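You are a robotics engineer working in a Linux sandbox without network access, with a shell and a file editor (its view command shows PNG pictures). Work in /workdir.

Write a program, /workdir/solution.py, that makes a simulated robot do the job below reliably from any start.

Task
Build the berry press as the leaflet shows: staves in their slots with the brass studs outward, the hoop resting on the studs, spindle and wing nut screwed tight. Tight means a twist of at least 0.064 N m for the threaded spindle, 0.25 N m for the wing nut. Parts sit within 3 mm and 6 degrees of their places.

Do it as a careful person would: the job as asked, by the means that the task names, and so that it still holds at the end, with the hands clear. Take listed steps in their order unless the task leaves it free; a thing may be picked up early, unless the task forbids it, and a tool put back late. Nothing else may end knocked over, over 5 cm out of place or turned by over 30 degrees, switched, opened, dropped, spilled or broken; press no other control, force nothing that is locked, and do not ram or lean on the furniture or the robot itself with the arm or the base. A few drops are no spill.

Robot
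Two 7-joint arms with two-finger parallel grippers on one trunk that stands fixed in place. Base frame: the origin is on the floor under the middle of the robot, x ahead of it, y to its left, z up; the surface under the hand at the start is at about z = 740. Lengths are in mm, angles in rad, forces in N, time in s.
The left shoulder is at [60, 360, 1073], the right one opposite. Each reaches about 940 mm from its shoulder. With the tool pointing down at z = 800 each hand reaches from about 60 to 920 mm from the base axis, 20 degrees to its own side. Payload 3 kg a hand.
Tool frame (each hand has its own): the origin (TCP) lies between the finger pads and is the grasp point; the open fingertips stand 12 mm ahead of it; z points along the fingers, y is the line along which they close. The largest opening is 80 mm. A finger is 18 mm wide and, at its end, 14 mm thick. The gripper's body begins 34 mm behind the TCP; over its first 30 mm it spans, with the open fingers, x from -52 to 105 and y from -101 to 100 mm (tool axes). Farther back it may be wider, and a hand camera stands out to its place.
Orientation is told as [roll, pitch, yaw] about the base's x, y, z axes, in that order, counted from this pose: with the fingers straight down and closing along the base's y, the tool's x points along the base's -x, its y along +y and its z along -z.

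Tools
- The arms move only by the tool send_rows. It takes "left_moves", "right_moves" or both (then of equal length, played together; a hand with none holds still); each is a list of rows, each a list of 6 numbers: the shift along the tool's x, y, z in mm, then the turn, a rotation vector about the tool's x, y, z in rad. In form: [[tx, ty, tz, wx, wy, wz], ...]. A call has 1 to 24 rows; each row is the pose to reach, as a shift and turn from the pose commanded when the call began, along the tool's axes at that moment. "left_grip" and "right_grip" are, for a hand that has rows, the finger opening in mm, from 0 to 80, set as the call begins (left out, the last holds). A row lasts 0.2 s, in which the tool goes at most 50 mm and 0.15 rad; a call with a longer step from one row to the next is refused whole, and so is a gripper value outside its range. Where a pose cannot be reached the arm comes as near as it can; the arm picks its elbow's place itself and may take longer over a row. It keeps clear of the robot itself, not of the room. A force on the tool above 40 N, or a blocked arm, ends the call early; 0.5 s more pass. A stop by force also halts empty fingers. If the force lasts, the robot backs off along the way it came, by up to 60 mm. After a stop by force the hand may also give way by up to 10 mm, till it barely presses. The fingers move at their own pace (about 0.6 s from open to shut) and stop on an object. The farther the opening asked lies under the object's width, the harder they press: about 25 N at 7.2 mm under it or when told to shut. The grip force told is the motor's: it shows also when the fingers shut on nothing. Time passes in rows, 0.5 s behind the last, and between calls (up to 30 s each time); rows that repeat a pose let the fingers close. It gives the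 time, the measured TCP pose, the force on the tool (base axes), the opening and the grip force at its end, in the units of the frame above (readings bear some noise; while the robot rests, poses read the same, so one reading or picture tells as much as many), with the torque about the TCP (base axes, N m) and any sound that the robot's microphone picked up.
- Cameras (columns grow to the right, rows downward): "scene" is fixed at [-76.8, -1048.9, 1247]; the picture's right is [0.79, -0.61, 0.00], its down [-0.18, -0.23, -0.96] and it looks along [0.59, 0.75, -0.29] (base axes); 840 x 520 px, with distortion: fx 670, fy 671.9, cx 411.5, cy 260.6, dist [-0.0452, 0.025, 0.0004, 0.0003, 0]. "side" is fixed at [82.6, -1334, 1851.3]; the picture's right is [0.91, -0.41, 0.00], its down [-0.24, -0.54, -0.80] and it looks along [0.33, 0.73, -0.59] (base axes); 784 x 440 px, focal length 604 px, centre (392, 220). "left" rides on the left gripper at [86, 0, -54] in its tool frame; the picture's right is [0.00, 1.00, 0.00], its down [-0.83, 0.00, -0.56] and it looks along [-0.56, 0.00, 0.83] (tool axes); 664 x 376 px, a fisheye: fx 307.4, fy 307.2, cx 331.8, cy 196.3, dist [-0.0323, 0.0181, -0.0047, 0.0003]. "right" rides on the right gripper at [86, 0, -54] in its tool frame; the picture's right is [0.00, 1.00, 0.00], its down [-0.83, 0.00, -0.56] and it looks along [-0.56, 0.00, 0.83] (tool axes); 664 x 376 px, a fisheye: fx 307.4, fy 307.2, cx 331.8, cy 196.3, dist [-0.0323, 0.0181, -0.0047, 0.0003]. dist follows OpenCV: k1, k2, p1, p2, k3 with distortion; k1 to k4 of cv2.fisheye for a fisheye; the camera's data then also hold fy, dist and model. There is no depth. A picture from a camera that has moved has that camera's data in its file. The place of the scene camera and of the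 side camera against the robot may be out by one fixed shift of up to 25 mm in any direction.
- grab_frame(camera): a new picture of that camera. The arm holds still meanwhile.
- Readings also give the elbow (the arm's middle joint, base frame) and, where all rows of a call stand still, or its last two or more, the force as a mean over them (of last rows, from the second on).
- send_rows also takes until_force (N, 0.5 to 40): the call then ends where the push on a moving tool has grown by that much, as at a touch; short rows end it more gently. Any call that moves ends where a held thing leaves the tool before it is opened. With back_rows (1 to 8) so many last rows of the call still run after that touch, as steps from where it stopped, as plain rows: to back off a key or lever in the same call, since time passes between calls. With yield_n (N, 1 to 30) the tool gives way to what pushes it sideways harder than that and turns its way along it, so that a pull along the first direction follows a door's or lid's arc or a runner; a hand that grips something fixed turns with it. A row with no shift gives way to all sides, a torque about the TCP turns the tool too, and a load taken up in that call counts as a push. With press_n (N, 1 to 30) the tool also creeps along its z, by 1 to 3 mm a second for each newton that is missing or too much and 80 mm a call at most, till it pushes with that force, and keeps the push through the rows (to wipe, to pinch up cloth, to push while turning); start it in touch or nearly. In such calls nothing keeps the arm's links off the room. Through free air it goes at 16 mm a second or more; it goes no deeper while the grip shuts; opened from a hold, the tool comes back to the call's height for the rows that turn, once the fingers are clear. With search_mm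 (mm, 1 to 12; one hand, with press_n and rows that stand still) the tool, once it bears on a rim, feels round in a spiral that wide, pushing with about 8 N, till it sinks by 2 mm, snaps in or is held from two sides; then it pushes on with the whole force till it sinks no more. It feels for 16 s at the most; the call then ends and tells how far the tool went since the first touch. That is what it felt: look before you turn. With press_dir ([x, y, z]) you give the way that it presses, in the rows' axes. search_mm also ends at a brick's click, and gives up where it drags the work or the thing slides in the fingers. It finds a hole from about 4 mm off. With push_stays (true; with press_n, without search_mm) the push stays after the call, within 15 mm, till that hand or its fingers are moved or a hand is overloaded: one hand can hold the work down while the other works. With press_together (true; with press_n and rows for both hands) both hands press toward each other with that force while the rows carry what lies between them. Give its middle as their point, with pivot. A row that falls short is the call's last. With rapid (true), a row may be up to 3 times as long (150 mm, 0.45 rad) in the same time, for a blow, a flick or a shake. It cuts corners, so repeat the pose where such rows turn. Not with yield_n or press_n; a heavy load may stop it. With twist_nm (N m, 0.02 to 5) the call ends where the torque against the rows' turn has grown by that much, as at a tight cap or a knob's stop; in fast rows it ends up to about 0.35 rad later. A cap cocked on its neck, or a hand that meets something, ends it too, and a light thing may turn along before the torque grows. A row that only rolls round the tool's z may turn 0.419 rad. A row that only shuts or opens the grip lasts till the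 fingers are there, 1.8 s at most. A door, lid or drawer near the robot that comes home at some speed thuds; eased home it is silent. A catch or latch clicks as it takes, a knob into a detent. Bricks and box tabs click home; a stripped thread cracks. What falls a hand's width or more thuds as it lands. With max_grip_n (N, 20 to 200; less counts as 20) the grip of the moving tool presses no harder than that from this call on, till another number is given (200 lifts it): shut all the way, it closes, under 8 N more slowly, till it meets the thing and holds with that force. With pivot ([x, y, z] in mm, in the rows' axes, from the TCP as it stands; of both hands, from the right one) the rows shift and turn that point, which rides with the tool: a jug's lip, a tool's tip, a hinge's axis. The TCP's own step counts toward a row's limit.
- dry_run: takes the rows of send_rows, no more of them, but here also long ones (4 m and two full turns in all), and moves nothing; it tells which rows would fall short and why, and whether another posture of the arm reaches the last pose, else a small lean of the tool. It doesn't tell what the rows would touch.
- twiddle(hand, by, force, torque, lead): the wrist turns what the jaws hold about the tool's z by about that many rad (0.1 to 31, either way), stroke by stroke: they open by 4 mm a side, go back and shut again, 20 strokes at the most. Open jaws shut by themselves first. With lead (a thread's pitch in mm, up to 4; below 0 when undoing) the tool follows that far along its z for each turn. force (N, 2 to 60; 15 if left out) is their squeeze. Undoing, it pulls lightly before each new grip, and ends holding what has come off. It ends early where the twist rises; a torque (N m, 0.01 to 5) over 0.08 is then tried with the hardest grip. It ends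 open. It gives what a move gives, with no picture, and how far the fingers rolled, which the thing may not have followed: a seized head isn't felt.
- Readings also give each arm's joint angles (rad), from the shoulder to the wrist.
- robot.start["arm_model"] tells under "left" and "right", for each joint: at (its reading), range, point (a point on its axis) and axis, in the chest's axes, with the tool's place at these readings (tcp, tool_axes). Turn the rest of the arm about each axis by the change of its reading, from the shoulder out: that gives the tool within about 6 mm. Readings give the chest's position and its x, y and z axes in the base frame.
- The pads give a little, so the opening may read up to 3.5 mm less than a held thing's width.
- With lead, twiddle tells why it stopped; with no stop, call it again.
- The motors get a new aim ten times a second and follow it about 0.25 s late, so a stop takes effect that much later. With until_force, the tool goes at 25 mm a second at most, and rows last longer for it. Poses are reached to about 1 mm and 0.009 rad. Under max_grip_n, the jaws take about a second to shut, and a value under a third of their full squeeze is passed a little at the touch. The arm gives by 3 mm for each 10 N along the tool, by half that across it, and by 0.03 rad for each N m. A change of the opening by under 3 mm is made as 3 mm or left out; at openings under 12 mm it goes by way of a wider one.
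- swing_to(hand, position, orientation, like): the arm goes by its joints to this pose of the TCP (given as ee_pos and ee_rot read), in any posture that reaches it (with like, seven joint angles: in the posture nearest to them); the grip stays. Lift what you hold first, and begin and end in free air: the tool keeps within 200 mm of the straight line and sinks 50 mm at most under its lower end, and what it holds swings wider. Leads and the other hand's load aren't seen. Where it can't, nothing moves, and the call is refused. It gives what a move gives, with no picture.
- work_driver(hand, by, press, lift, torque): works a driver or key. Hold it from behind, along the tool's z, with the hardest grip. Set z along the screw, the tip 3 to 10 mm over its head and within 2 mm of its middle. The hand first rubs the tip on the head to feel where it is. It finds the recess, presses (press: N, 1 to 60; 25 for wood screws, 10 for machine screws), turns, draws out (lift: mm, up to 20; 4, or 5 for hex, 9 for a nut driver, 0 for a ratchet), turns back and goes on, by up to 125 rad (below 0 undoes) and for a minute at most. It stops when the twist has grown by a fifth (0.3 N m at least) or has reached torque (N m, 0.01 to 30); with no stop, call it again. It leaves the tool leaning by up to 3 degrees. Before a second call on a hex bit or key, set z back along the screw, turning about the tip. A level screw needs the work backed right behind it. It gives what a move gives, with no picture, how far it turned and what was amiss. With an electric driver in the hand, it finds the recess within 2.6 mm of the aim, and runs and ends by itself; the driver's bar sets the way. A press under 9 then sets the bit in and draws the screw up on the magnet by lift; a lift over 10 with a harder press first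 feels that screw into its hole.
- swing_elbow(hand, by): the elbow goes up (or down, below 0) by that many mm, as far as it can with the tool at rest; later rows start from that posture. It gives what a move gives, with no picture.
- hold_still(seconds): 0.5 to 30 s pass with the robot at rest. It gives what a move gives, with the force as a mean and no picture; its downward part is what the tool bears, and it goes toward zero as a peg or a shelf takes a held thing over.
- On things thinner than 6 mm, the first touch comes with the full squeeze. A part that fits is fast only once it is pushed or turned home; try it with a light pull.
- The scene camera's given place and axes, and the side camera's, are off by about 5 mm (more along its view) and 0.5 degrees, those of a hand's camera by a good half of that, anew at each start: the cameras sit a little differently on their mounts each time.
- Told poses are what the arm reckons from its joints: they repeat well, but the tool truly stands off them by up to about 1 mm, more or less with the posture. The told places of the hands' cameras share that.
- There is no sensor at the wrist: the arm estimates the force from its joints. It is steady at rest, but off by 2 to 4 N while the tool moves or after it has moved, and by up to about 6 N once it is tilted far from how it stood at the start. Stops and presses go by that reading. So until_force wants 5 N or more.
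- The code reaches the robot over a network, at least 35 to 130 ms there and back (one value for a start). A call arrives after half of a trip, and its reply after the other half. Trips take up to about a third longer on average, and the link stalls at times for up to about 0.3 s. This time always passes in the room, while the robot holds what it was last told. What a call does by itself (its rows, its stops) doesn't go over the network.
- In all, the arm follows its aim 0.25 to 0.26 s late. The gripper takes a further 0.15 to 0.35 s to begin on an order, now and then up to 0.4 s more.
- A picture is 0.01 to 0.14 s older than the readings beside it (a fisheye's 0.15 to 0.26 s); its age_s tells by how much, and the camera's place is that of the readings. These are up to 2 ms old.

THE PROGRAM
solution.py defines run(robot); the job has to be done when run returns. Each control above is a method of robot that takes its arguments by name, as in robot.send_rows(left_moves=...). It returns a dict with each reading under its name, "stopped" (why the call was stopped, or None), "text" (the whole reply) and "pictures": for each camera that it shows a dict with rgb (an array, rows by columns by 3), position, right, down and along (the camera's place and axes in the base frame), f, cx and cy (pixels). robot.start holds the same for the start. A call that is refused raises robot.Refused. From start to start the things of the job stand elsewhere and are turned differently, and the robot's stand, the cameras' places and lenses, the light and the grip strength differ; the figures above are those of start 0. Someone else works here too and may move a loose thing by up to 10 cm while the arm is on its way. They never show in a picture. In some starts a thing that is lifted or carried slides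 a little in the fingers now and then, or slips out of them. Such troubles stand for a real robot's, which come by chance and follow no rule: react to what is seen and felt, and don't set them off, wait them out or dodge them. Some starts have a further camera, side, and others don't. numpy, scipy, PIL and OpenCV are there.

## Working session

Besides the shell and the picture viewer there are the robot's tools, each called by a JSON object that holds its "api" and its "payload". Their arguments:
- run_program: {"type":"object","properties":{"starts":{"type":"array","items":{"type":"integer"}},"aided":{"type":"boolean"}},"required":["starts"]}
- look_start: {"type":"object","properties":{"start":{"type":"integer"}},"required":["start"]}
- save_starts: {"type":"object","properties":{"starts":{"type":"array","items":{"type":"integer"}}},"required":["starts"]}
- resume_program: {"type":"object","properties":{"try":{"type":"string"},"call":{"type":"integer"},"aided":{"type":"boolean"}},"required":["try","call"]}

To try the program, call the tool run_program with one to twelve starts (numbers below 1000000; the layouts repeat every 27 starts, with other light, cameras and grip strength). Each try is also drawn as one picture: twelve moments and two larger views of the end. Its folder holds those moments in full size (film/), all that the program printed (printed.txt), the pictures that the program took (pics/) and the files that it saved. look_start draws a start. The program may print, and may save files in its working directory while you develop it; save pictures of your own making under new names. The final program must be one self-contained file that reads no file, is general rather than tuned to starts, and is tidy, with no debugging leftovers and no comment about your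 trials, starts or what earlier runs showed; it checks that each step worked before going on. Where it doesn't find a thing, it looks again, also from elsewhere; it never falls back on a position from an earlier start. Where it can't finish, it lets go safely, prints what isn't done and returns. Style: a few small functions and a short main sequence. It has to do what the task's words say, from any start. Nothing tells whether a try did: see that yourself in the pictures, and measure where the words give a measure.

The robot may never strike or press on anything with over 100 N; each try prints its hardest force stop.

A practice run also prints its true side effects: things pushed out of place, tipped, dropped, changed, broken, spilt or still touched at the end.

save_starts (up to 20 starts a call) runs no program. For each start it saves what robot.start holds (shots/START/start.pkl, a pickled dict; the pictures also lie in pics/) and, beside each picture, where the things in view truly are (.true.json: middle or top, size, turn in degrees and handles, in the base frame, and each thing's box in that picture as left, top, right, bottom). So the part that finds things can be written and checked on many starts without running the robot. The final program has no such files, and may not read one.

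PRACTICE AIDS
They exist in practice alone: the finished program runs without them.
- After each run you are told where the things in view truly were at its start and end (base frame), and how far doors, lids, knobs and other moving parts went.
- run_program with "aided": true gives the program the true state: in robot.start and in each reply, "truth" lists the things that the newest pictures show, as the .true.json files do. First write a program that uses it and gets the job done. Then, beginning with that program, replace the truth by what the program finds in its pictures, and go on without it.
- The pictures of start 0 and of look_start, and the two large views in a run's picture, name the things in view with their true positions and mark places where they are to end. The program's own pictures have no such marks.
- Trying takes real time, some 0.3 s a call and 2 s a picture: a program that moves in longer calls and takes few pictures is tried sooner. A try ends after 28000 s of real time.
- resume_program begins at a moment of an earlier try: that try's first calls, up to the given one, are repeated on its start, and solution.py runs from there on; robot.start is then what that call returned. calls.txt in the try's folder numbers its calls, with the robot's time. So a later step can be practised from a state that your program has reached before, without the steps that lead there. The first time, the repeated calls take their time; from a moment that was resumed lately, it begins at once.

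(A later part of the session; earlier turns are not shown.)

```bash
cd /workdir; cat src/g_work.py
```

```text
# ---------------------------------------------------------------- taking and fitting

Seat = collections.namedtuple("Seat", "place entry")
SINK = 4


def take(scene, things, goals):
    """Grips one of the things in a way that suits one of the goals. Gives the plan, or None if no grip suits."""
    for _ in range(8):
        plan = best_plan(scene, things, goals)
        if plan is None:
            return None
        _, hand, thing, grip, _ = plan
        opening, expected = grip.width + PLAY, thing.place @ grip.tool
        scene.go(hand, expected @ HOVER, grip=opening)
        view = hand.look()
        if not scene.follow(view, thing):
            thing.misses.append(expected)
            scene.find_again(thing, thing.place)
            continue
        if grip.cost < MAKESHIFT:
            thing.place = way_round([view], thing.kind, Sighting(0, 0, thing.place)).place
        tool = thing.place @ grip.tool
        if differ(expected, tool, 10, 0.25) or hand.strain(tool) + grasping(scene, hand, thing, grip) == np.inf:
            continue
        tool = shift(z=max(0, 1 - floor_gap(scene, tool, opening))) @ tool
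        hand.move(tool @ shift(z=-25)) or hand.move(tool, pace=4, until_force=10)
        if not differ(hand.tool, tool, 3, 0.05):
            x, _, z, _, pitch, _ = as_row(inv(hand.tool) @ thing.place @ grip.tool)
            hand.set_fingers(0)
            if hand.holds(grip.width):
                hand.load = Load(thing, pose((x, 0, z), (0, pitch, 0)) @ inv(grip.tool), grip.width, thing.place)
                return plan
            hand.set_fingers(opening)
        thing.misses.append(tool)
        hand.move(tool @ HOVER)
    return None


def check_hold(scene, hand):
    """Sees how the load sits between the fingers now: as before, slid down a little, or shifted and tipped."""
    view, (thing, hold, _, _) = hand.look().behind(scene.besides(hand.load.thing)), hand.load
    shape, place, axes = thing.kind.shape, view.tool @ hold, view.tool @ turn(x=PI / 2)
    if thing.kind is not SPRING and len(view.visible(shape, inv(view.camera) @ place)) >= 12:
        tries = [view.settle(shape, [place], 0, (0.4, 0.7, 0.3, 0.005, 0.005, 0.01), axes),
                 view.settle(shape, [shift(z=-z) @ place for z in range(2, 16)], 0, (0.5, 1, 0.3, 0.005, 0.005, 0.015), axes),
                 view.settle(shape, [view.tool @ turn(y=angle) @ hold for angle in np.arange(-0.6, 0.61, 0.03)], 12,
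                             (2, 2, 0.3, 0.005, 0.005, 0.05), axes)]
        place = tries[np.argmax([seen.agreement - doubt for seen, doubt in zip(tries, (0, 0.06, 0.14))])].place
    if thing.kind is SPINDLE and not view.at(view.field, place[:3, 3]):  # with its end out of the picture, no slide can be told
        place = place @ shift(z=(inv(place) @ view.tool - inv(hold))[2, 3])
    thing.place, hand.load = place, hand.load._replace(hold=inv(view.tool) @ place)
    return view


def release(hand):
    """Opens the fingers. Tells whether the load was still between them."""
    (thing, hold, width, _), hand.load = hand.load, None
    held, thing.place = hand.holds(width), hand.tool @ hold
    hand.set_fingers(width + PLAY)
    return held


def recover(scene, thing, origin):
    """Seeks a thing that has slipped out: under where it was last held, and where it came from."""
    below = scene.flat(thing.kind, thing.place)
    scene.find_again(thing, *([below, origin] if norm((below - origin)[:2, 3]) > 50 else [origin]))
    scene.check_near(origin)


def set_down(scene, hand, place):
    """Puts the load gently at a free place."""
    thing, _, width, origin = hand.load
    tool_at = lambda height: shift(z=height) @ place @ inv(hand.load.hold)
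    scene.go(hand, tool_at(40))
    if hand.holds(width):
        check_hold(scene, hand)
        hand.move(tool_at(40))
        hand.move(tool_at(12), until_force=8) or hand.move(tool_at(-1), pace=2, until_force=6)
    held = release(hand)
    hand.move(hand.aim @ HOVER)
    if not held:
        recover(scene, thing, origin)


def put_aside(scene, hand):
    """Gets rid of a load that was not fitted: back where it came from, but a stave onto a free spot."""
    thing, hold, width, origin = hand.load
    stands = itertools.chain.from_iterable(free_stands(scene, thing, STILL) if thing.kind is STAVE else ())
    easy = lambda tool: hand.strain(tool) < 3 and crowding(scene, hand, tool, width + PLAY, thing) < 1
    set_down(scene, hand, next((stand for stand in stands if easy(stand @ inv(hold))), origin))


def shove(scene, thing):
    """Draws a thing that no grip can take to where one can, with the shut fingertips pressed on it. Tells whether there was a way."""
    for way, (hand, tool) in itertools.product(slides(scene, thing), touches(scene, thing)):
        path = hand.path(tool, pose(way) @ tool, 20)
        if all(hand.strain(at) < np.inf for at in path) and all(crowding(scene, hand, at, 0, thing) < np.inf for at in path):
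            scene.go(hand, shift(z=40) @ tool, grip=0)
            hand.move(shift(z=-6) @ tool, pace=4, until_force=6)
            hand.move(pose(way) @ hand.aim, pace=6, press_n=7, press_dir=(-hand.aim[2, :3]).tolist())
            hand.move(shift(z=50) @ hand.aim)
            hand.aim = hand.tool
            scene.find_again(thing, pose(way) @ thing.place, thing.place)
            return True
    return False


def fetch(scene, things, goals):
    """Takes one of the things for one of the goals, first any that is in the press. If no grip serves both, it is moved elsewhere first."""
    looked_again = False
    for _ in range(9):
        choice = [thing for thing in known(things) if scene.in_press(thing.kind, thing.place)] or known(things)
        if plan := take(scene, choice, goals):
            return plan
        choice = sorted(known(choice), key=lambda thing: abs(thing.place[2, 2]))
        if any(plan := take(scene, [thing], stopovers(scene, thing, goals)) for thing in choice):
            set_down(scene, plan.hand, plan.goal)
        elif not (looked_again and any(shove(scene, thing) for thing in known(choice))):
            for thing in known(choice):
                scene.find_again(thing, thing.place)
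            scene.find(things)
            looked_again = True
    raise Stuck(f"no hand can get at the {things[0].kind.name}")


def lowest(scene, hand, tool_at, height):
    """How near to its place the hand can bring its load before it would touch the press."""
    free = lambda height: room(scene, hand, tool_at(height), hand.load.width + PLAY, hand.load.thing)
    while height > 0:
        step = min(height, max(0.5, free(height) - 1.5))
        if free(height - step) < 1.5:
            break
        height -= step
    return height


def probe(hand, start, travel):
    """Feels its way down from start. Tells whether the load got in, rather than bearing on a rim."""
    hand.steer(start, hand.load.hold[:3, 3])
    top, first = hand.aim, min(travel, 18)
    hand.move(shift(z=-first) @ top, pace=2, until_force=8)
    if start[2, 3] - hand.tool[2, 3] < first - 2:
        return False
    if travel > first:
        hand.move(shift(z=-travel) @ top, until_force=8)
    return True


def lower(scene, hand, goal, seat):
    """Sets the load on its guide and takes it down as far as the hand can follow. Tells whether the hand may open."""
    thing, _, width, _ = hand.load
    twin = inv(scene.pan.place @ shift(z=seat.entry - SINK) @ seat.place) @ goal
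    tool_at = lambda height: scene.pan.place @ shift(z=height) @ seat.place @ twin @ inv(hand.load.hold)
    scene.go(hand, scene.route(hand, hand.aim, tool_at(0), hand.load)[1])
    offsets = [(0, 0), (-1, 0), (1, 0), (0, 0), (-2, 0), (2, 0), (0, -1), (0, 1), (-3, 0), (3, 0)]
    blocked = 0
    for _ in range(16):
        if not hand.holds(width):
            return True
        view = check_hold(scene, hand)
        if not offsets or blocked > 2 or scene.sees_pan(view) and not scene.follow(view, scene.pan):
            return False
        near = tool_at(seat.entry + 9)
        if differ(view.tool, near, 6, 0.08):
            above = at_height(near, max(near[2, 3], hand.aim[2, 3]))
            blocked += bool(hand.move(above, above) or hand.move(near, until_force=8))
            continue
        aside = pose(np.dot(offsets.pop(0), [unit(np.cross(near[:3, 1], [0, 0, 1])), near[:3, 1]]))
        if probe(hand, aside @ tool_at(seat.entry + 4), seat.entry + 4 - lowest(scene, hand, tool_at, seat.entry)):
            if thing.kind is not STAVE or not hand.holds(width):
                return True
            check_hold(scene, hand)
            if norm((thing.place - scene.pan.place @ seat.place)[:2, 3]) < 4.5:
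                return True
        hand.move(at_height(hand.aim, near[2, 3]))
    return False


def inspect(scene, hand, thing, seat):
    """Looks at the press from above. Tells whether the thing sits in its place, and if so notes that."""
    for yaw in (0, 0.9 if hand.wound < 0 else -0.9):
        tool = pose((scene.pan.place @ seat.place)[:3, 3]) @ turn(z=swing_and_yaw(hand.aim)[1] + yaw) @ DOWN
        tool = at_height(tool, scene.pan.place[2, 3] + 240)
        hand.move(at_height(hand.aim, max(tool[2, 3], hand.aim[2, 3])), tool)
        view = hand.look()
        scene.follow(view, scene.pan)
        targets = [scene.pan.place @ seat.place @ twist for twist in spun(48 if thing.kind is NUT else 1, span=PI)]
        seen = view.behind(scene.besides(thing)).settle(thing.kind.shape, targets, 0, (0.7, 0.7, 1.5, 0.02, 0.02, 0.04))
        seen = way_round([view], thing.kind, seen)
        target = min(targets, key=lambda place: norm(place - seen.place))
        if seen.agreement > (0.54 if thing.kind is STAVE else 0.46) and not differ(target, seen.place, 3, 0.09):
            thing.place = target
            return True
    return False


def fit_part(scene, things, seat):
    """Takes one of the things and puts it in its place in the press."""
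    for _ in range(7):
        goal = scene.pan.place @ shift(z=seat.entry - SINK) @ seat.place
        _, hand, thing, _, goal = fetch(scene, things, [goal @ twin for twin in things[0].kind.twins])
        origin = thing.place
        if not lower(scene, hand, goal, seat):
            put_aside(scene, hand)
            scene.find_pan(scene.pan.place[:3, 3])
            draw_pan_near(scene)
            continue
        held = release(hand)
        if norm((thing.place - goal)[:2, 3]) < 30 and inspect(scene, hand, thing, seat):
            scene.fitted.append(thing)
            return thing
        scene.find_again(thing, thing.place) if held else recover(scene, thing, origin)
    raise Stuck(f"the {things[0].kind.name} does not stay in its place")


def draw_pan_near(scene):
    """Slides the pan by its rim to where both hands can work on it."""
    for _ in range(3):
        goal = work_place(scene)
        if goal is None or not (plan := take(scene, [scene.pan], [goal])):
            return
        hand, hold = plan.hand, plan.hand.load.hold
        hand.move(pose((goal - scene.pan.place)[:3, 3] * (1, 1, 0)) @ hand.aim, pace=12)
        scene.note(scene.pan, hand.tool @ hold)
        hand.load = None
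        hand.set_fingers(plan.grip.width + PLAY)
        scene.find_pan(scene.pan.place[:3, 3])


# ---------------------------------------------------------------- screwing

LEAD = 1.75
SPINDLE_TWIST, NUT_TWIST = 0.1, 0.45


def straddle(scene, thing):
    """Puts open fingers round a thing that stands on its thread."""
    options = [(hand, thing.place @ grip.tool, grip) for hand in scene.hands for grip in thing.kind.grips if grip.cost == 0]
    hand, tool, grip = min(options, key=lambda option: option[0].strain(option[1]) + norm(option[0].aim - option[1]) / 100)
    scene.go(hand, tool @ shift(z=-30), grip=grip.width + PLAY)
    hand.steer(tool @ shift(z=-22), np.zeros(3))
    hand.move(hand.aim @ shift(z=22), until_force=10)
    return hand, grip


def twirl(hand, grip):
    """Screws in the round spindle. Tells whether it got tight."""
    for _ in range(4):
        stopped = hand.read(hand.robot.twiddle(hand=hand.side, by=31, force=30, lead=LEAD, torque=SPINDLE_TWIST))["stopped"]
        hand.aim = hand.tool
        if stopped:
            return "torque asked for" in stopped
    return False


def half_turns(hand, grip):
    """Screws down the wing nut by its wing tips, half a turn at a time. Tells whether it got tight."""
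    for _ in range(18):
        hand.set_fingers(0)
        if not hand.holds(grip.width):
            return False
        if stopped := hand.send(rolled(hand.aim, hand.wound + 1.4, 0.3), twist_nm=NUT_TWIST):
            return "torque" in stopped
        lower_down = hand.aim @ shift(z=LEAD / 2)
        hand.send([lower_down] * 4 + rolled(lower_down, -PI, 0.4), grip=grip.width + PLAY)
    return False


def screw(scene, thing, turning, seat):
    """Turns a thing that stands on its thread till it is tight and all the way down."""
    for _ in range(3):
        hand, grip = straddle(scene, thing)
        tight = turning(hand, grip)
        hand.set_fingers(grip.width + PLAY)
        thing.place = hand.tool @ inv(grip.tool)
        if inspect(scene, hand, thing, seat) and tight:
            return
    raise Stuck(f"the {thing.kind.name} is not screwed tight")


# ---------------------------------------------------------------- the job

TOP = 190.5


def on_spindle(height):
    return Seat(shift(z=height), TOP - height)


STEPS = [(SPINDLE, Seat(shift(z=29.3), 4.1)), (STRAINER, on_spindle(33.4)), (SPRING, on_spindle(55.4)),
         *[(STAVE, Seat(slot, 18.2)) for slot in SLOTS[::2] + SLOTS[1::2]], (HOOP, Seat(shift(z=113), 21)), (PLATE, on_spindle(111.4)),
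         (SPACER, on_spindle(141.4)), (SPACER, on_spindle(157.4)), (WASHER, on_spindle(173.4)), (NUT, on_spindle(TOP - 2.5))]


def survey(scene):
    """Finds the boards, the pan and all the parts. Gives each camera's picture of its own fingers."""
    for hand in scene.hands:
        hand.move(at_height(hand.aim, hand.home[2, 3]), hand.home, grip=80)
    pads_seen = [scene.measure_mount(hand) for hand in scene.hands]
    for hand in scene.hands:
        scene.find_bench(hand)
        hand.move(hand.home)
    scene.add(SPINDLE, scene.bench @ SOCKET)
    for place in RACK:
        scene.add(STAVE, scene.bench @ place)
    scene.find_pan(moved(scene.bench, np.array([80, 0, 0])))
    scene.find([scene.add(kind) for kind in (PLATE, STRAINER, SPACER, SPACER, WASHER, NUT, SPRING, HOOP)])
    return pads_seen


def prepare(scene):
    """Finds everything, draws the pan within reach and sets the cameras by it."""
    for hand, own_pads in zip(scene.hands, survey(scene)):
        for _ in range(3):
            draw_pan_near(scene)
            if scene.calibrate(hand, own_pads):
                break
            scene.find_pan(scene.pan.place[:3, 3])


def build(scene):
    """Fits the parts in the leaflet's order."""
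    for kind, seat in STEPS[len(scene.fitted):]:
        thing = fit_part(scene, [thing for thing in scene.things if thing.kind is kind and thing not in scene.fitted], seat)
        if kind is SPINDLE:
            screw(scene, thing, twirl, Seat(shift(z=22.5), 0))
        if kind is NUT:
            screw(scene, thing, half_turns, on_spindle(177.4))


def run(robot):
    scene = Scene(robot)
    try:
        prepare(scene)
        build(scene)
    except (Stuck, robot.Refused) as trouble:
        left = collections.Counter(kind.name for kind, _ in STEPS[len(scene.fitted):])
        print(f"Not finished: {trouble}. Still to fit:", ", ".join(f"{count} x {name}" for name, count in left.items()) or "nothing")
    for hand in scene.hands if scene.bench is not None else ():
        if hand.load:
            put_aside(scene, hand)
        scene.park(hand)
```

```bash
cd /workdir; cat src/a_geometry.py src/b_things.py
```

```text
"""Builds the berry press. Lengths are in mm, angles in rad; a pose is a 4 x 4 matrix."""
import collections
import functools
import itertools

import cv2
import numpy as np
from numpy.linalg import inv, norm
from scipy.spatial.transform import Rotation

PI = np.pi
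AFAR = np.array([0, 1000, 0])
STILL = np.eye(4)
DOWN = np.diag([-1.0, 1, -1, 1])


# ---------------------------------------------------------------- poses and solids

def pose(position=(0, 0, 0), turn=(0, 0, 0)):
    matrix = np.eye(4)
    matrix[:3, :3] = cv2.Rodrigues(np.array(turn, float))[0]
    matrix[:3, 3] = position
    return matrix


def shift(x=0, y=0, z=0):
    return pose((x, y, z))


def turn(x=0, y=0, z=0):
    return pose(turn=(x, y, z))


def about(point, rotation):
    return pose(point, rotation) @ pose(-point)


def moved(frame, points):
    return points @ frame[:3, :3].T + frame[:3, 3]


def unit(vector):
    return vector / (norm(vector) + 1e-9)


def as_row(step):
    return np.r_[step[:3, 3], Rotation.from_matrix(step[:3, :3]).as_rotvec()]


def differ(first, second, distance, angle):
    step = as_row(inv(first) @ second)
    return norm(step[:3]) > distance or norm(step[3:]) > angle


def wrapped(angle):
    return (angle + PI) % (2 * PI) - PI


def around(count):
    return np.arange(count) * 2 * PI / count


def line(start, end, step):
    """Edge elements along a line; each is a point and a second one just beside it."""
    start, span = np.array(start, float), np.subtract(end, start)
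    count = max(1, int(norm(span) / step))
    shares = (np.arange(count)[:, None] + [1, 1.01]) / (count + 1)
    return start + shares[..., None] * span


def circle(radius, z, step):
    angles = around(max(12, int(2 * PI * radius / step)))[:, None] + [0, 0.01]
    return np.stack([radius * np.cos(angles), radius * np.sin(angles), np.full_like(angles, z)], -1)


def rectangle(left, right, half, z, step):
    return chain([(left, -half, z), (right, -half, z), (right, half, z), (left, half, z), (left, -half, z)], step)


def chain(corners, step):
    return np.vstack([line(a, b, step) for a, b in zip(corners, corners[1:])])


class Box:
    def __init__(self, *spans, at=STILL):
        self.spans, self.at, self.back = np.sort(np.array(spans, float)), at, inv(at)
        self.points = self.edges(AFAR, 5)[:, 0]

    def own_axes(self, points):
        return points

    def distance(self, points):
        """Signed distance of points from the surface."""
        local = self.own_axes(moved(self.back, points))
        beyond = np.maximum(self.spans[:, 0] - local, local - self.spans[:, 1])
        return norm(np.maximum(beyond, 0), axis=-1) + np.minimum(beyond.max(-1), 0)

    def crossing(self, start, rays, spans):
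        near, far = np.sort([(bound - start) / (rays + 1e-9) for bound in spans.T], 0)
        return near.max(-1), far.min(-1)

    def entry(self, eye, rays):
        """How far from the eye each ray gets in under the surface; infinite where it passes by."""
        near, far = self.crossing(moved(self.back, eye), rays @ self.at[:3, :3], self.spans + (0.25, -0.25))
        return np.where((near < far) & (near > 0), near, np.inf)

    def edges(self, eye, step):
        pairs = itertools.combinations(itertools.product(*self.spans), 2)
        return moved(self.at, np.vstack([line(a, b, step) for a, b in pairs if np.not_equal(a, b).sum() == 1]))


class Tube(Box):
    """Given by its span of radii and its span of heights; a rod's radii start below zero."""

    def own_axes(self, points):
        return np.stack([np.hypot(points[..., 0], points[..., 1]), points[..., 2]], -1)

    def crossing(self, start, rays, spans):
        near, far = super().crossing(start[2:], rays[..., 2:], spans[1:])
        pace = norm(rays[..., :2], axis=-1) + 1e-9
        nearest = -rays[..., :2] @ start[:2] / pace
        hole, wall = [np.sqrt(np.maximum(max(r, 0) ** 2 - start[:2] @ start[:2] + nearest ** 2, 0)) for r in spans[0]]
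        near = np.maximum(near, (nearest - wall) / pace)
        return np.where(abs(near * pace - nearest) < hole, (nearest + hole) / pace, near), np.minimum(far, (nearest + wall) / pace)

    def edges(self, eye, step):
        radii, heights = self.spans
        x, y, _ = moved(self.back, eye)
        grazing = np.arccos(min(1, radii[1] / np.hypot(x, y)))
        side = line((radii[1], 0, heights[0]), (radii[1], 0, heights[1]), max(step, np.ptp(heights) / 20))
        sides = [moved(turn(z=np.arctan2(y, x) + angle), side) for angle in (grazing, -grazing)]
        return moved(self.at, np.vstack([circle(r, z, step) for r in radii if r > 0 for z in heights] + sides))


class Shape:
    """A thing made of solids. Blunt solids show no edges, marks are further edges, texture serves the rough search only."""

    def __init__(self, *sharp, blunt=(), marks=(), texture=(), step=3, colour=None):
        self.sharp, self.solids, self.marks, self.texture = sharp, [*sharp, *blunt], list(marks), list(texture)
        self.step, self.colour = step, colour
        self.points = np.vstack([solid.points for solid in self.solids] or [mark[:, 0] for mark in marks])
        self.middle = (self.points.min(0) + self.points.max(0)) / 2

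    def core(self):
        """Some points well inside the thing."""
        points = np.random.default_rng(0).uniform(self.points.min(0), self.points.max(0), (9000, 3))
        return points[self.distance(points) < -1][:50]

    def distance(self, points):
        return np.min([solid.distance(points) for solid in self.solids], 0)

    def outline(self, eye, rough=False):
        """The edge elements that the thing itself does not hide from the eye."""
        edges = np.vstack([solid.edges(eye, self.step) for solid in self.sharp] + self.marks + self.texture * rough)
        edges = edges[::len(edges) // 200 + 1] if rough else edges
        ranges = norm(edges[:, 0] - eye, axis=1)
        rays = (edges[:, 0] - eye) / ranges[:, None]
        return edges[np.min([solid.entry(eye, rays) for solid in self.solids] + [ranges], 0) >= ranges]


def gap(shape, place, obstacles):
    """The least distance between a shape and any of the (shape, pose) pairs."""
    return min([min(other.distance(moved(inv(at) @ place, shape.points)).min(),
                    shape.distance(moved(inv(place) @ at, other.points)).min()) for other, at in obstacles] + [100])


# ---------------------------------------------------------------- the kit and the gripper

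Grip = collections.namedtuple("Grip", "tool width cost")
Kind = collections.namedtuple("Kind", "name shape rests grips twins")


def rod(radius, bottom, top, at=STILL):
    return Tube((-radius, radius), (bottom, top), at=at)


def spun(count, *places, span=2 * PI):
    return [turn(z=span * k / count) @ place for place in places or [STILL] for k in range(count)]


def grips(width, places, leans):
    """Tool poses in a thing's axes; leans maps each lean (above zero the camera rises) to its cost."""
    return [Grip(place @ turn(y=lean) @ DOWN, width, cost) for place in places for lean, cost in leans.items()]


def stretched(width, height):
    """Grips at the end of the arm's reach: well leaned, and a little short of the thing's middle."""
    return grips(width, spun(24, shift(6, 0, height)), {0.8: 6, 0.95: 7})


def flip(length):
    return shift(z=length) @ turn(y=PI)


def sideways(width, length, place, leans):
    """Grips that take a thing lying on its side, from either side and near either end."""
    return grips(width, [end @ side @ place for end in (STILL, flip(length)) for side in spun(2)], leans)


def wing_tips(offset, leans):
    """Grips that take the wing nut where it lies on its side."""
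    return grips(56, spun(2, *[turn(z=PI / 2 + roll) @ shift(offset, 0, 16) for roll in (0, -0.16, 0.16, -0.32, 0.32)]), leans)


def lying(height, middle, tip=turn(y=PI / 2)):
    return shift(z=height) @ tip @ shift(z=-middle)


def both_sides(opening):
    return [np.diag([1, side, 1, 1]) @ shift(y=opening / 2) for side in (1, -1)]


@functools.cache
def fingers(opening):
    blocks = ((-9, 9), (0, 14), (-7, 11)), ((-10, 10), (5, 18), (-16, -6)), ((-11, 11), (5, 27), (-40, -16))
    return Shape(blunt=[Box(*spans, at=side) for spans in blocks for side in both_sides(opening)])


@functools.cache
def gripper(opening):
    return Shape(blunt=[*fingers(opening).solids, Box((-22, 22), (-103, 103), (-60, -34)), Box((-32, 32), (-103, 103), (-105, -60)),
                        Box((-52, -22), (-22, 22), (-84, -44)), Box((72, 112), (-16, 16), (-85, -45)),
                        Box((30, 75), (-8, 8), (-105, -68)), rod(48, -260, -105)])


def pads(opening):
    rims = [(8.8, 2, 9.23), (8.85, 9.54, 9.23), (9.7, 9.25, -5.37)], [(7.7, 9.03, -5.6), (-6.65, 7.47, -7.25), (-6.9, 2, -7)]
    return Shape(marks=[moved(shift(y=0.27) @ side, chain(rim, 1.1)) for rim in rims for side in both_sides(opening)])


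GREY, OAK, DARK, BRASS, RED = (1, 1, 1.14, 0.08), (1.35, 1, 0.73, 0.1), (1.35, 1, 0.92, 0.12), (1.2, 1, 0.58, 0.17), (2.7, 1, 1.05, 0.2)
MAKESHIFT = 9  # a grip that costs this much serves only to move a thing about on the table
UPRIGHT = {0: 0, 0.25: 1, -0.25: 1, 0.5: 2, -0.5: 2}
ROUND = spun(16)

BENCH = Shape(*[Box((-149, 149), (126 * s, 404 * s), (0, 10)) for s in (1, -1)],
              *[Box((x - 16, x + 16), (135, 395), (10, 20)) for x in (-120, -60)],
              Tube((7.5, 16), (10, 34), at=shift(105, -360)), rod(5, 10, 24, shift(12, -365)),
              Box((-124, -61), (-372, -354), (10, 19.3)), step=6)
TABLE_AND_LEAFLET = Shape(blunt=[Box((-400, 400), (-700, 700), (-50, 0)),
                                 Box((0, 80), (-160, 330), (0, 300), at=shift(245) @ turn(y=0.35))])
TABLE_EDGE = -200
TABLE_FRONT = Shape(marks=[line((TABLE_EDGE, -620, 0), (TABLE_EDGE, 620, 0), 4)])
OFF_TABLE = Shape(blunt=[Box((-500, TABLE_EDGE - 28), (-700, 700), (-1, 0)), Box((235, 500), (-250, 420), (-1, 0))])
RACK = [shift(x, y, 10) @ turn(z=PI) for x in (-121, -61) for y in range(161, 370, 52)]
SOCKET = shift(105, -360, 10)

SLOTS = spun(10, turn(z=PI / 10) @ shift(51.17, 0, 34))
SPOUT = rod(6, 0, 30, shift(86, 0, 33) @ turn(y=PI / 2 + 0.2))
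PAN = Kind("pan", Shape(
    blunt=[Tube((82.2, 86), (20, 54)), Tube((41.7, 62.1), (20, 52.2)), rod(86, 20, 33.4), rod(68, 0, 20), SPOUT],
    marks=[circle(r, z, 5) for r, z in ((86, 54), (82.2, 54), (62.1, 52.2), (41.7, 52.2), (6.6, 33.4))]
    + [moved(slot, rectangle(-5.48, 5.48, 13.1, 18.2, 4)) for slot in SLOTS]),
    [STILL], grips(3, spun(24, *[shift(87.5, 0, 54) @ turn(z=s * PI / 2) for s in (1, -1)]), {0: 0}), [STILL])
SPINDLE = Kind(
    "spindle", Shape(rod(6, 3, 165), rod(4.9, 0, 168), step=1.5, colour=GREY), [STILL, *spun(40, lying(6, 84), span=PI)],
    grips(12, spun(16, shift(z=155)), UPRIGHT) + sideways(12, 168, shift(-6, 0, 128), {-1.05: 3, -0.8: 3})
    + sideways(12, 168, shift(-2, 0, 150), {-0.8: 6, -0.5: 6}) + sideways(12, 168, shift(-6, 0, 100), {-1.2: 9, -PI / 2: 9}),
    ROUND + spun(16, flip(168)))
STRAINER = Kind(
    "strainer disc", Shape(Tube((6.8, 40.7), (0, 2.7)), Tube((6.8, 10.8), (2.7, 22.1)), step=2, colour=GREY), [STILL],
    grips(22, spun(16, shift(z=18.5)), {0.8: 0, 0.65: 3, 0.3: 5, 0: 4}) + stretched(22, 20), ROUND)
SPRING = Kind(
    "spring", Shape(Tube((7.3, 11.2), (1.5, 54.5)), blunt=[Tube((8.8, 9.8), (0, 56))],
                    texture=[circle(11.3, z, 2.5) for z in range(6, 52, 5)], step=2, colour=GREY),
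    [STILL, *spun(14, lying(11.3, 28), span=PI)],
    grips(23, spun(16, shift(z=44)), {0: 0, -0.25: 1, 0.25: 2, -0.5: 2}) + stretched(23, 46)
    + [grip for z, cost in ((34, 3), (20, 5), (48, 5)) for grip in sideways(23, 56, shift(-4, 0, z), {-1.05: cost, -0.8: cost})]
    + grips(56, [shift(-4, 0, 28) @ turn(y=-PI / 2) @ turn(z=side * PI / 2) for side in (1, -1)], {0: 4, 0.8: 5}),
    ROUND + spun(16, flip(56)))
STAVE = Kind(
    "stave", Shape(Box((-5, 5), (-12.5, 12.5), (0, 94)), rod(4, 5, 13, shift(z=75) @ turn(y=PI / 2)),
                   blunt=[Box((-5, 1.5), (-10.5, 10.5), (94, 100))], marks=[rectangle(-5, 1.5, 10.5, 100, 1.5)], colour=OAK),
    spun(8, span=PI) + spun(20, lying(5, 50, turn(y=-PI / 2)), lying(10.3, 50, turn(y=PI / 2 - 0.11)),
                            *[lying(12.5, 50, turn(x=side * PI / 2)) for side in (1, -1)], span=PI),
    grips(25, [shift(2, 0, 93) @ turn(z=PI)], {-0.27: 0}) + grips(25, [shift(3, 0, 100) @ turn(z=PI)], {-0.2: 4, 0: 7})
    + sideways(25, 100, shift(-8.5, 0, 88), {-0.45: 12, -0.8: 11, -1: 12}) + sideways(25, 100, shift(-7, 0, 50), {-1.2: 14, -PI / 2: 14})
    + sideways(25, 100, shift(-6, 0, 99), {0: 15, -0.45: 14, -0.8: 14, -1.2: 15})
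    + [grip for z in (70, 90) for grip in sideways(25, 100, shift(-12.5, 0, z), {-0.8: 16, -1.2: 16, -1.9: 16})]
    + sideways(10, 100, turn(z=PI / 2) @ shift(-6, 0, 95), {0: 9, -0.35: 9, -0.7: 10, -1: 12})
    + sideways(10, 100, turn(z=PI / 2) @ shift(6, 0, 95), {0: 9, 0.35: 9, 0.7: 10})
    + sideways(10, 100, turn(z=PI / 2) @ shift(-4, 0, 50), {-1.2: 14, -PI / 2: 14}),
    [STILL])
HOOP = Kind(
    "hoop", Shape(Tube((59.8, 62), (0, 16)), *[Box((-5.4, 5.4), (62 * s, 82.8 * s), (0, 16.2)) for s in (1, -1)], step=4),
    spun(12, span=PI),
    grips(12, spun(2, shift(0, 74, 14) @ turn(z=-PI / 2)), {0: 0, -0.25: 1.5, 0.25: 1.5, 0.6: 8})
    + grips(2.5, spun(6, *[shift(60.75, 0, 14) @ turn(z=side * PI / 2) for side in (1, -1)]), {0: 6, 0.25: 7, -0.25: 7, 0.6: 8.5}),
    spun(2))
PLATE = Kind(
    "pressure plate", Shape(Tube((6.8, 44.7), (2, 14)), Tube((6.8, 12), (14, 30.1)), blunt=[Tube((6.8, 42.5), (0, 2))], step=2, colour=OAK),
    [STILL], grips(24, spun(16, shift(z=27.5)), UPRIGHT) + stretched(24, 29), ROUND)
SPACER = Kind(
    "spacer", Shape(Tube((7.9, 23), (0, 16)), step=2, colour=DARK), [STILL, *spun(10, lying(23, 8), span=PI)],
    grips(46, spun(16, shift(z=14)), UPRIGHT) + stretched(46, 16) + sideways(46, 16, shift(-2, 0, 9), {-1.05: 3, -0.8: 3}),
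    ROUND + spun(16, flip(16)))
WASHER = Kind(
    "washer", Shape(Tube((7.4, 15), (0, 4)), step=1.5, colour=BRASS), [STILL],
    grips(30, spun(16, shift(z=6)), {0: 0}) + grips(30, spun(16, shift(z=11)), {0: 3}), ROUND + spun(16, flip(4)))
NUT = Kind(
    "wing nut", Shape(Tube((6.6, 12), (0, 19.9)), *[Box((9.8 * s, 27.5 * s), (-3.3, 3.3), (5, 25)) for s in (1, -1)], step=1.5, colour=RED),
    spun(10, span=PI) + spun(20, *[lying(12, 12, turn(x=PI / 2) @ turn(z=roll)) for roll in (0, -0.32, 0.32)]),
    grips(56, spun(2, shift(z=18) @ turn(z=PI / 2)), UPRIGHT) + grips(24, spun(2, shift(z=14)), {0: 4, 0.25: 5, -0.25: 5})
    + wing_tips(-4, {-0.8: 3, -1.05: 4, -1.2: 5}) + wing_tips(4, {0.95: 4, 1.15: 4, 1.25: 5, PI / 2: 5})
    + grips(20, spun(2, *[shift(0, 0, 15) @ turn(x=PI / 2) @ shift(side * 22.5, 0, 5) @ twist for side in (1, -1) for twist in spun(2)]),
            {0: 5, 0.35: 5, -0.35: 5}),
    ROUND)
```

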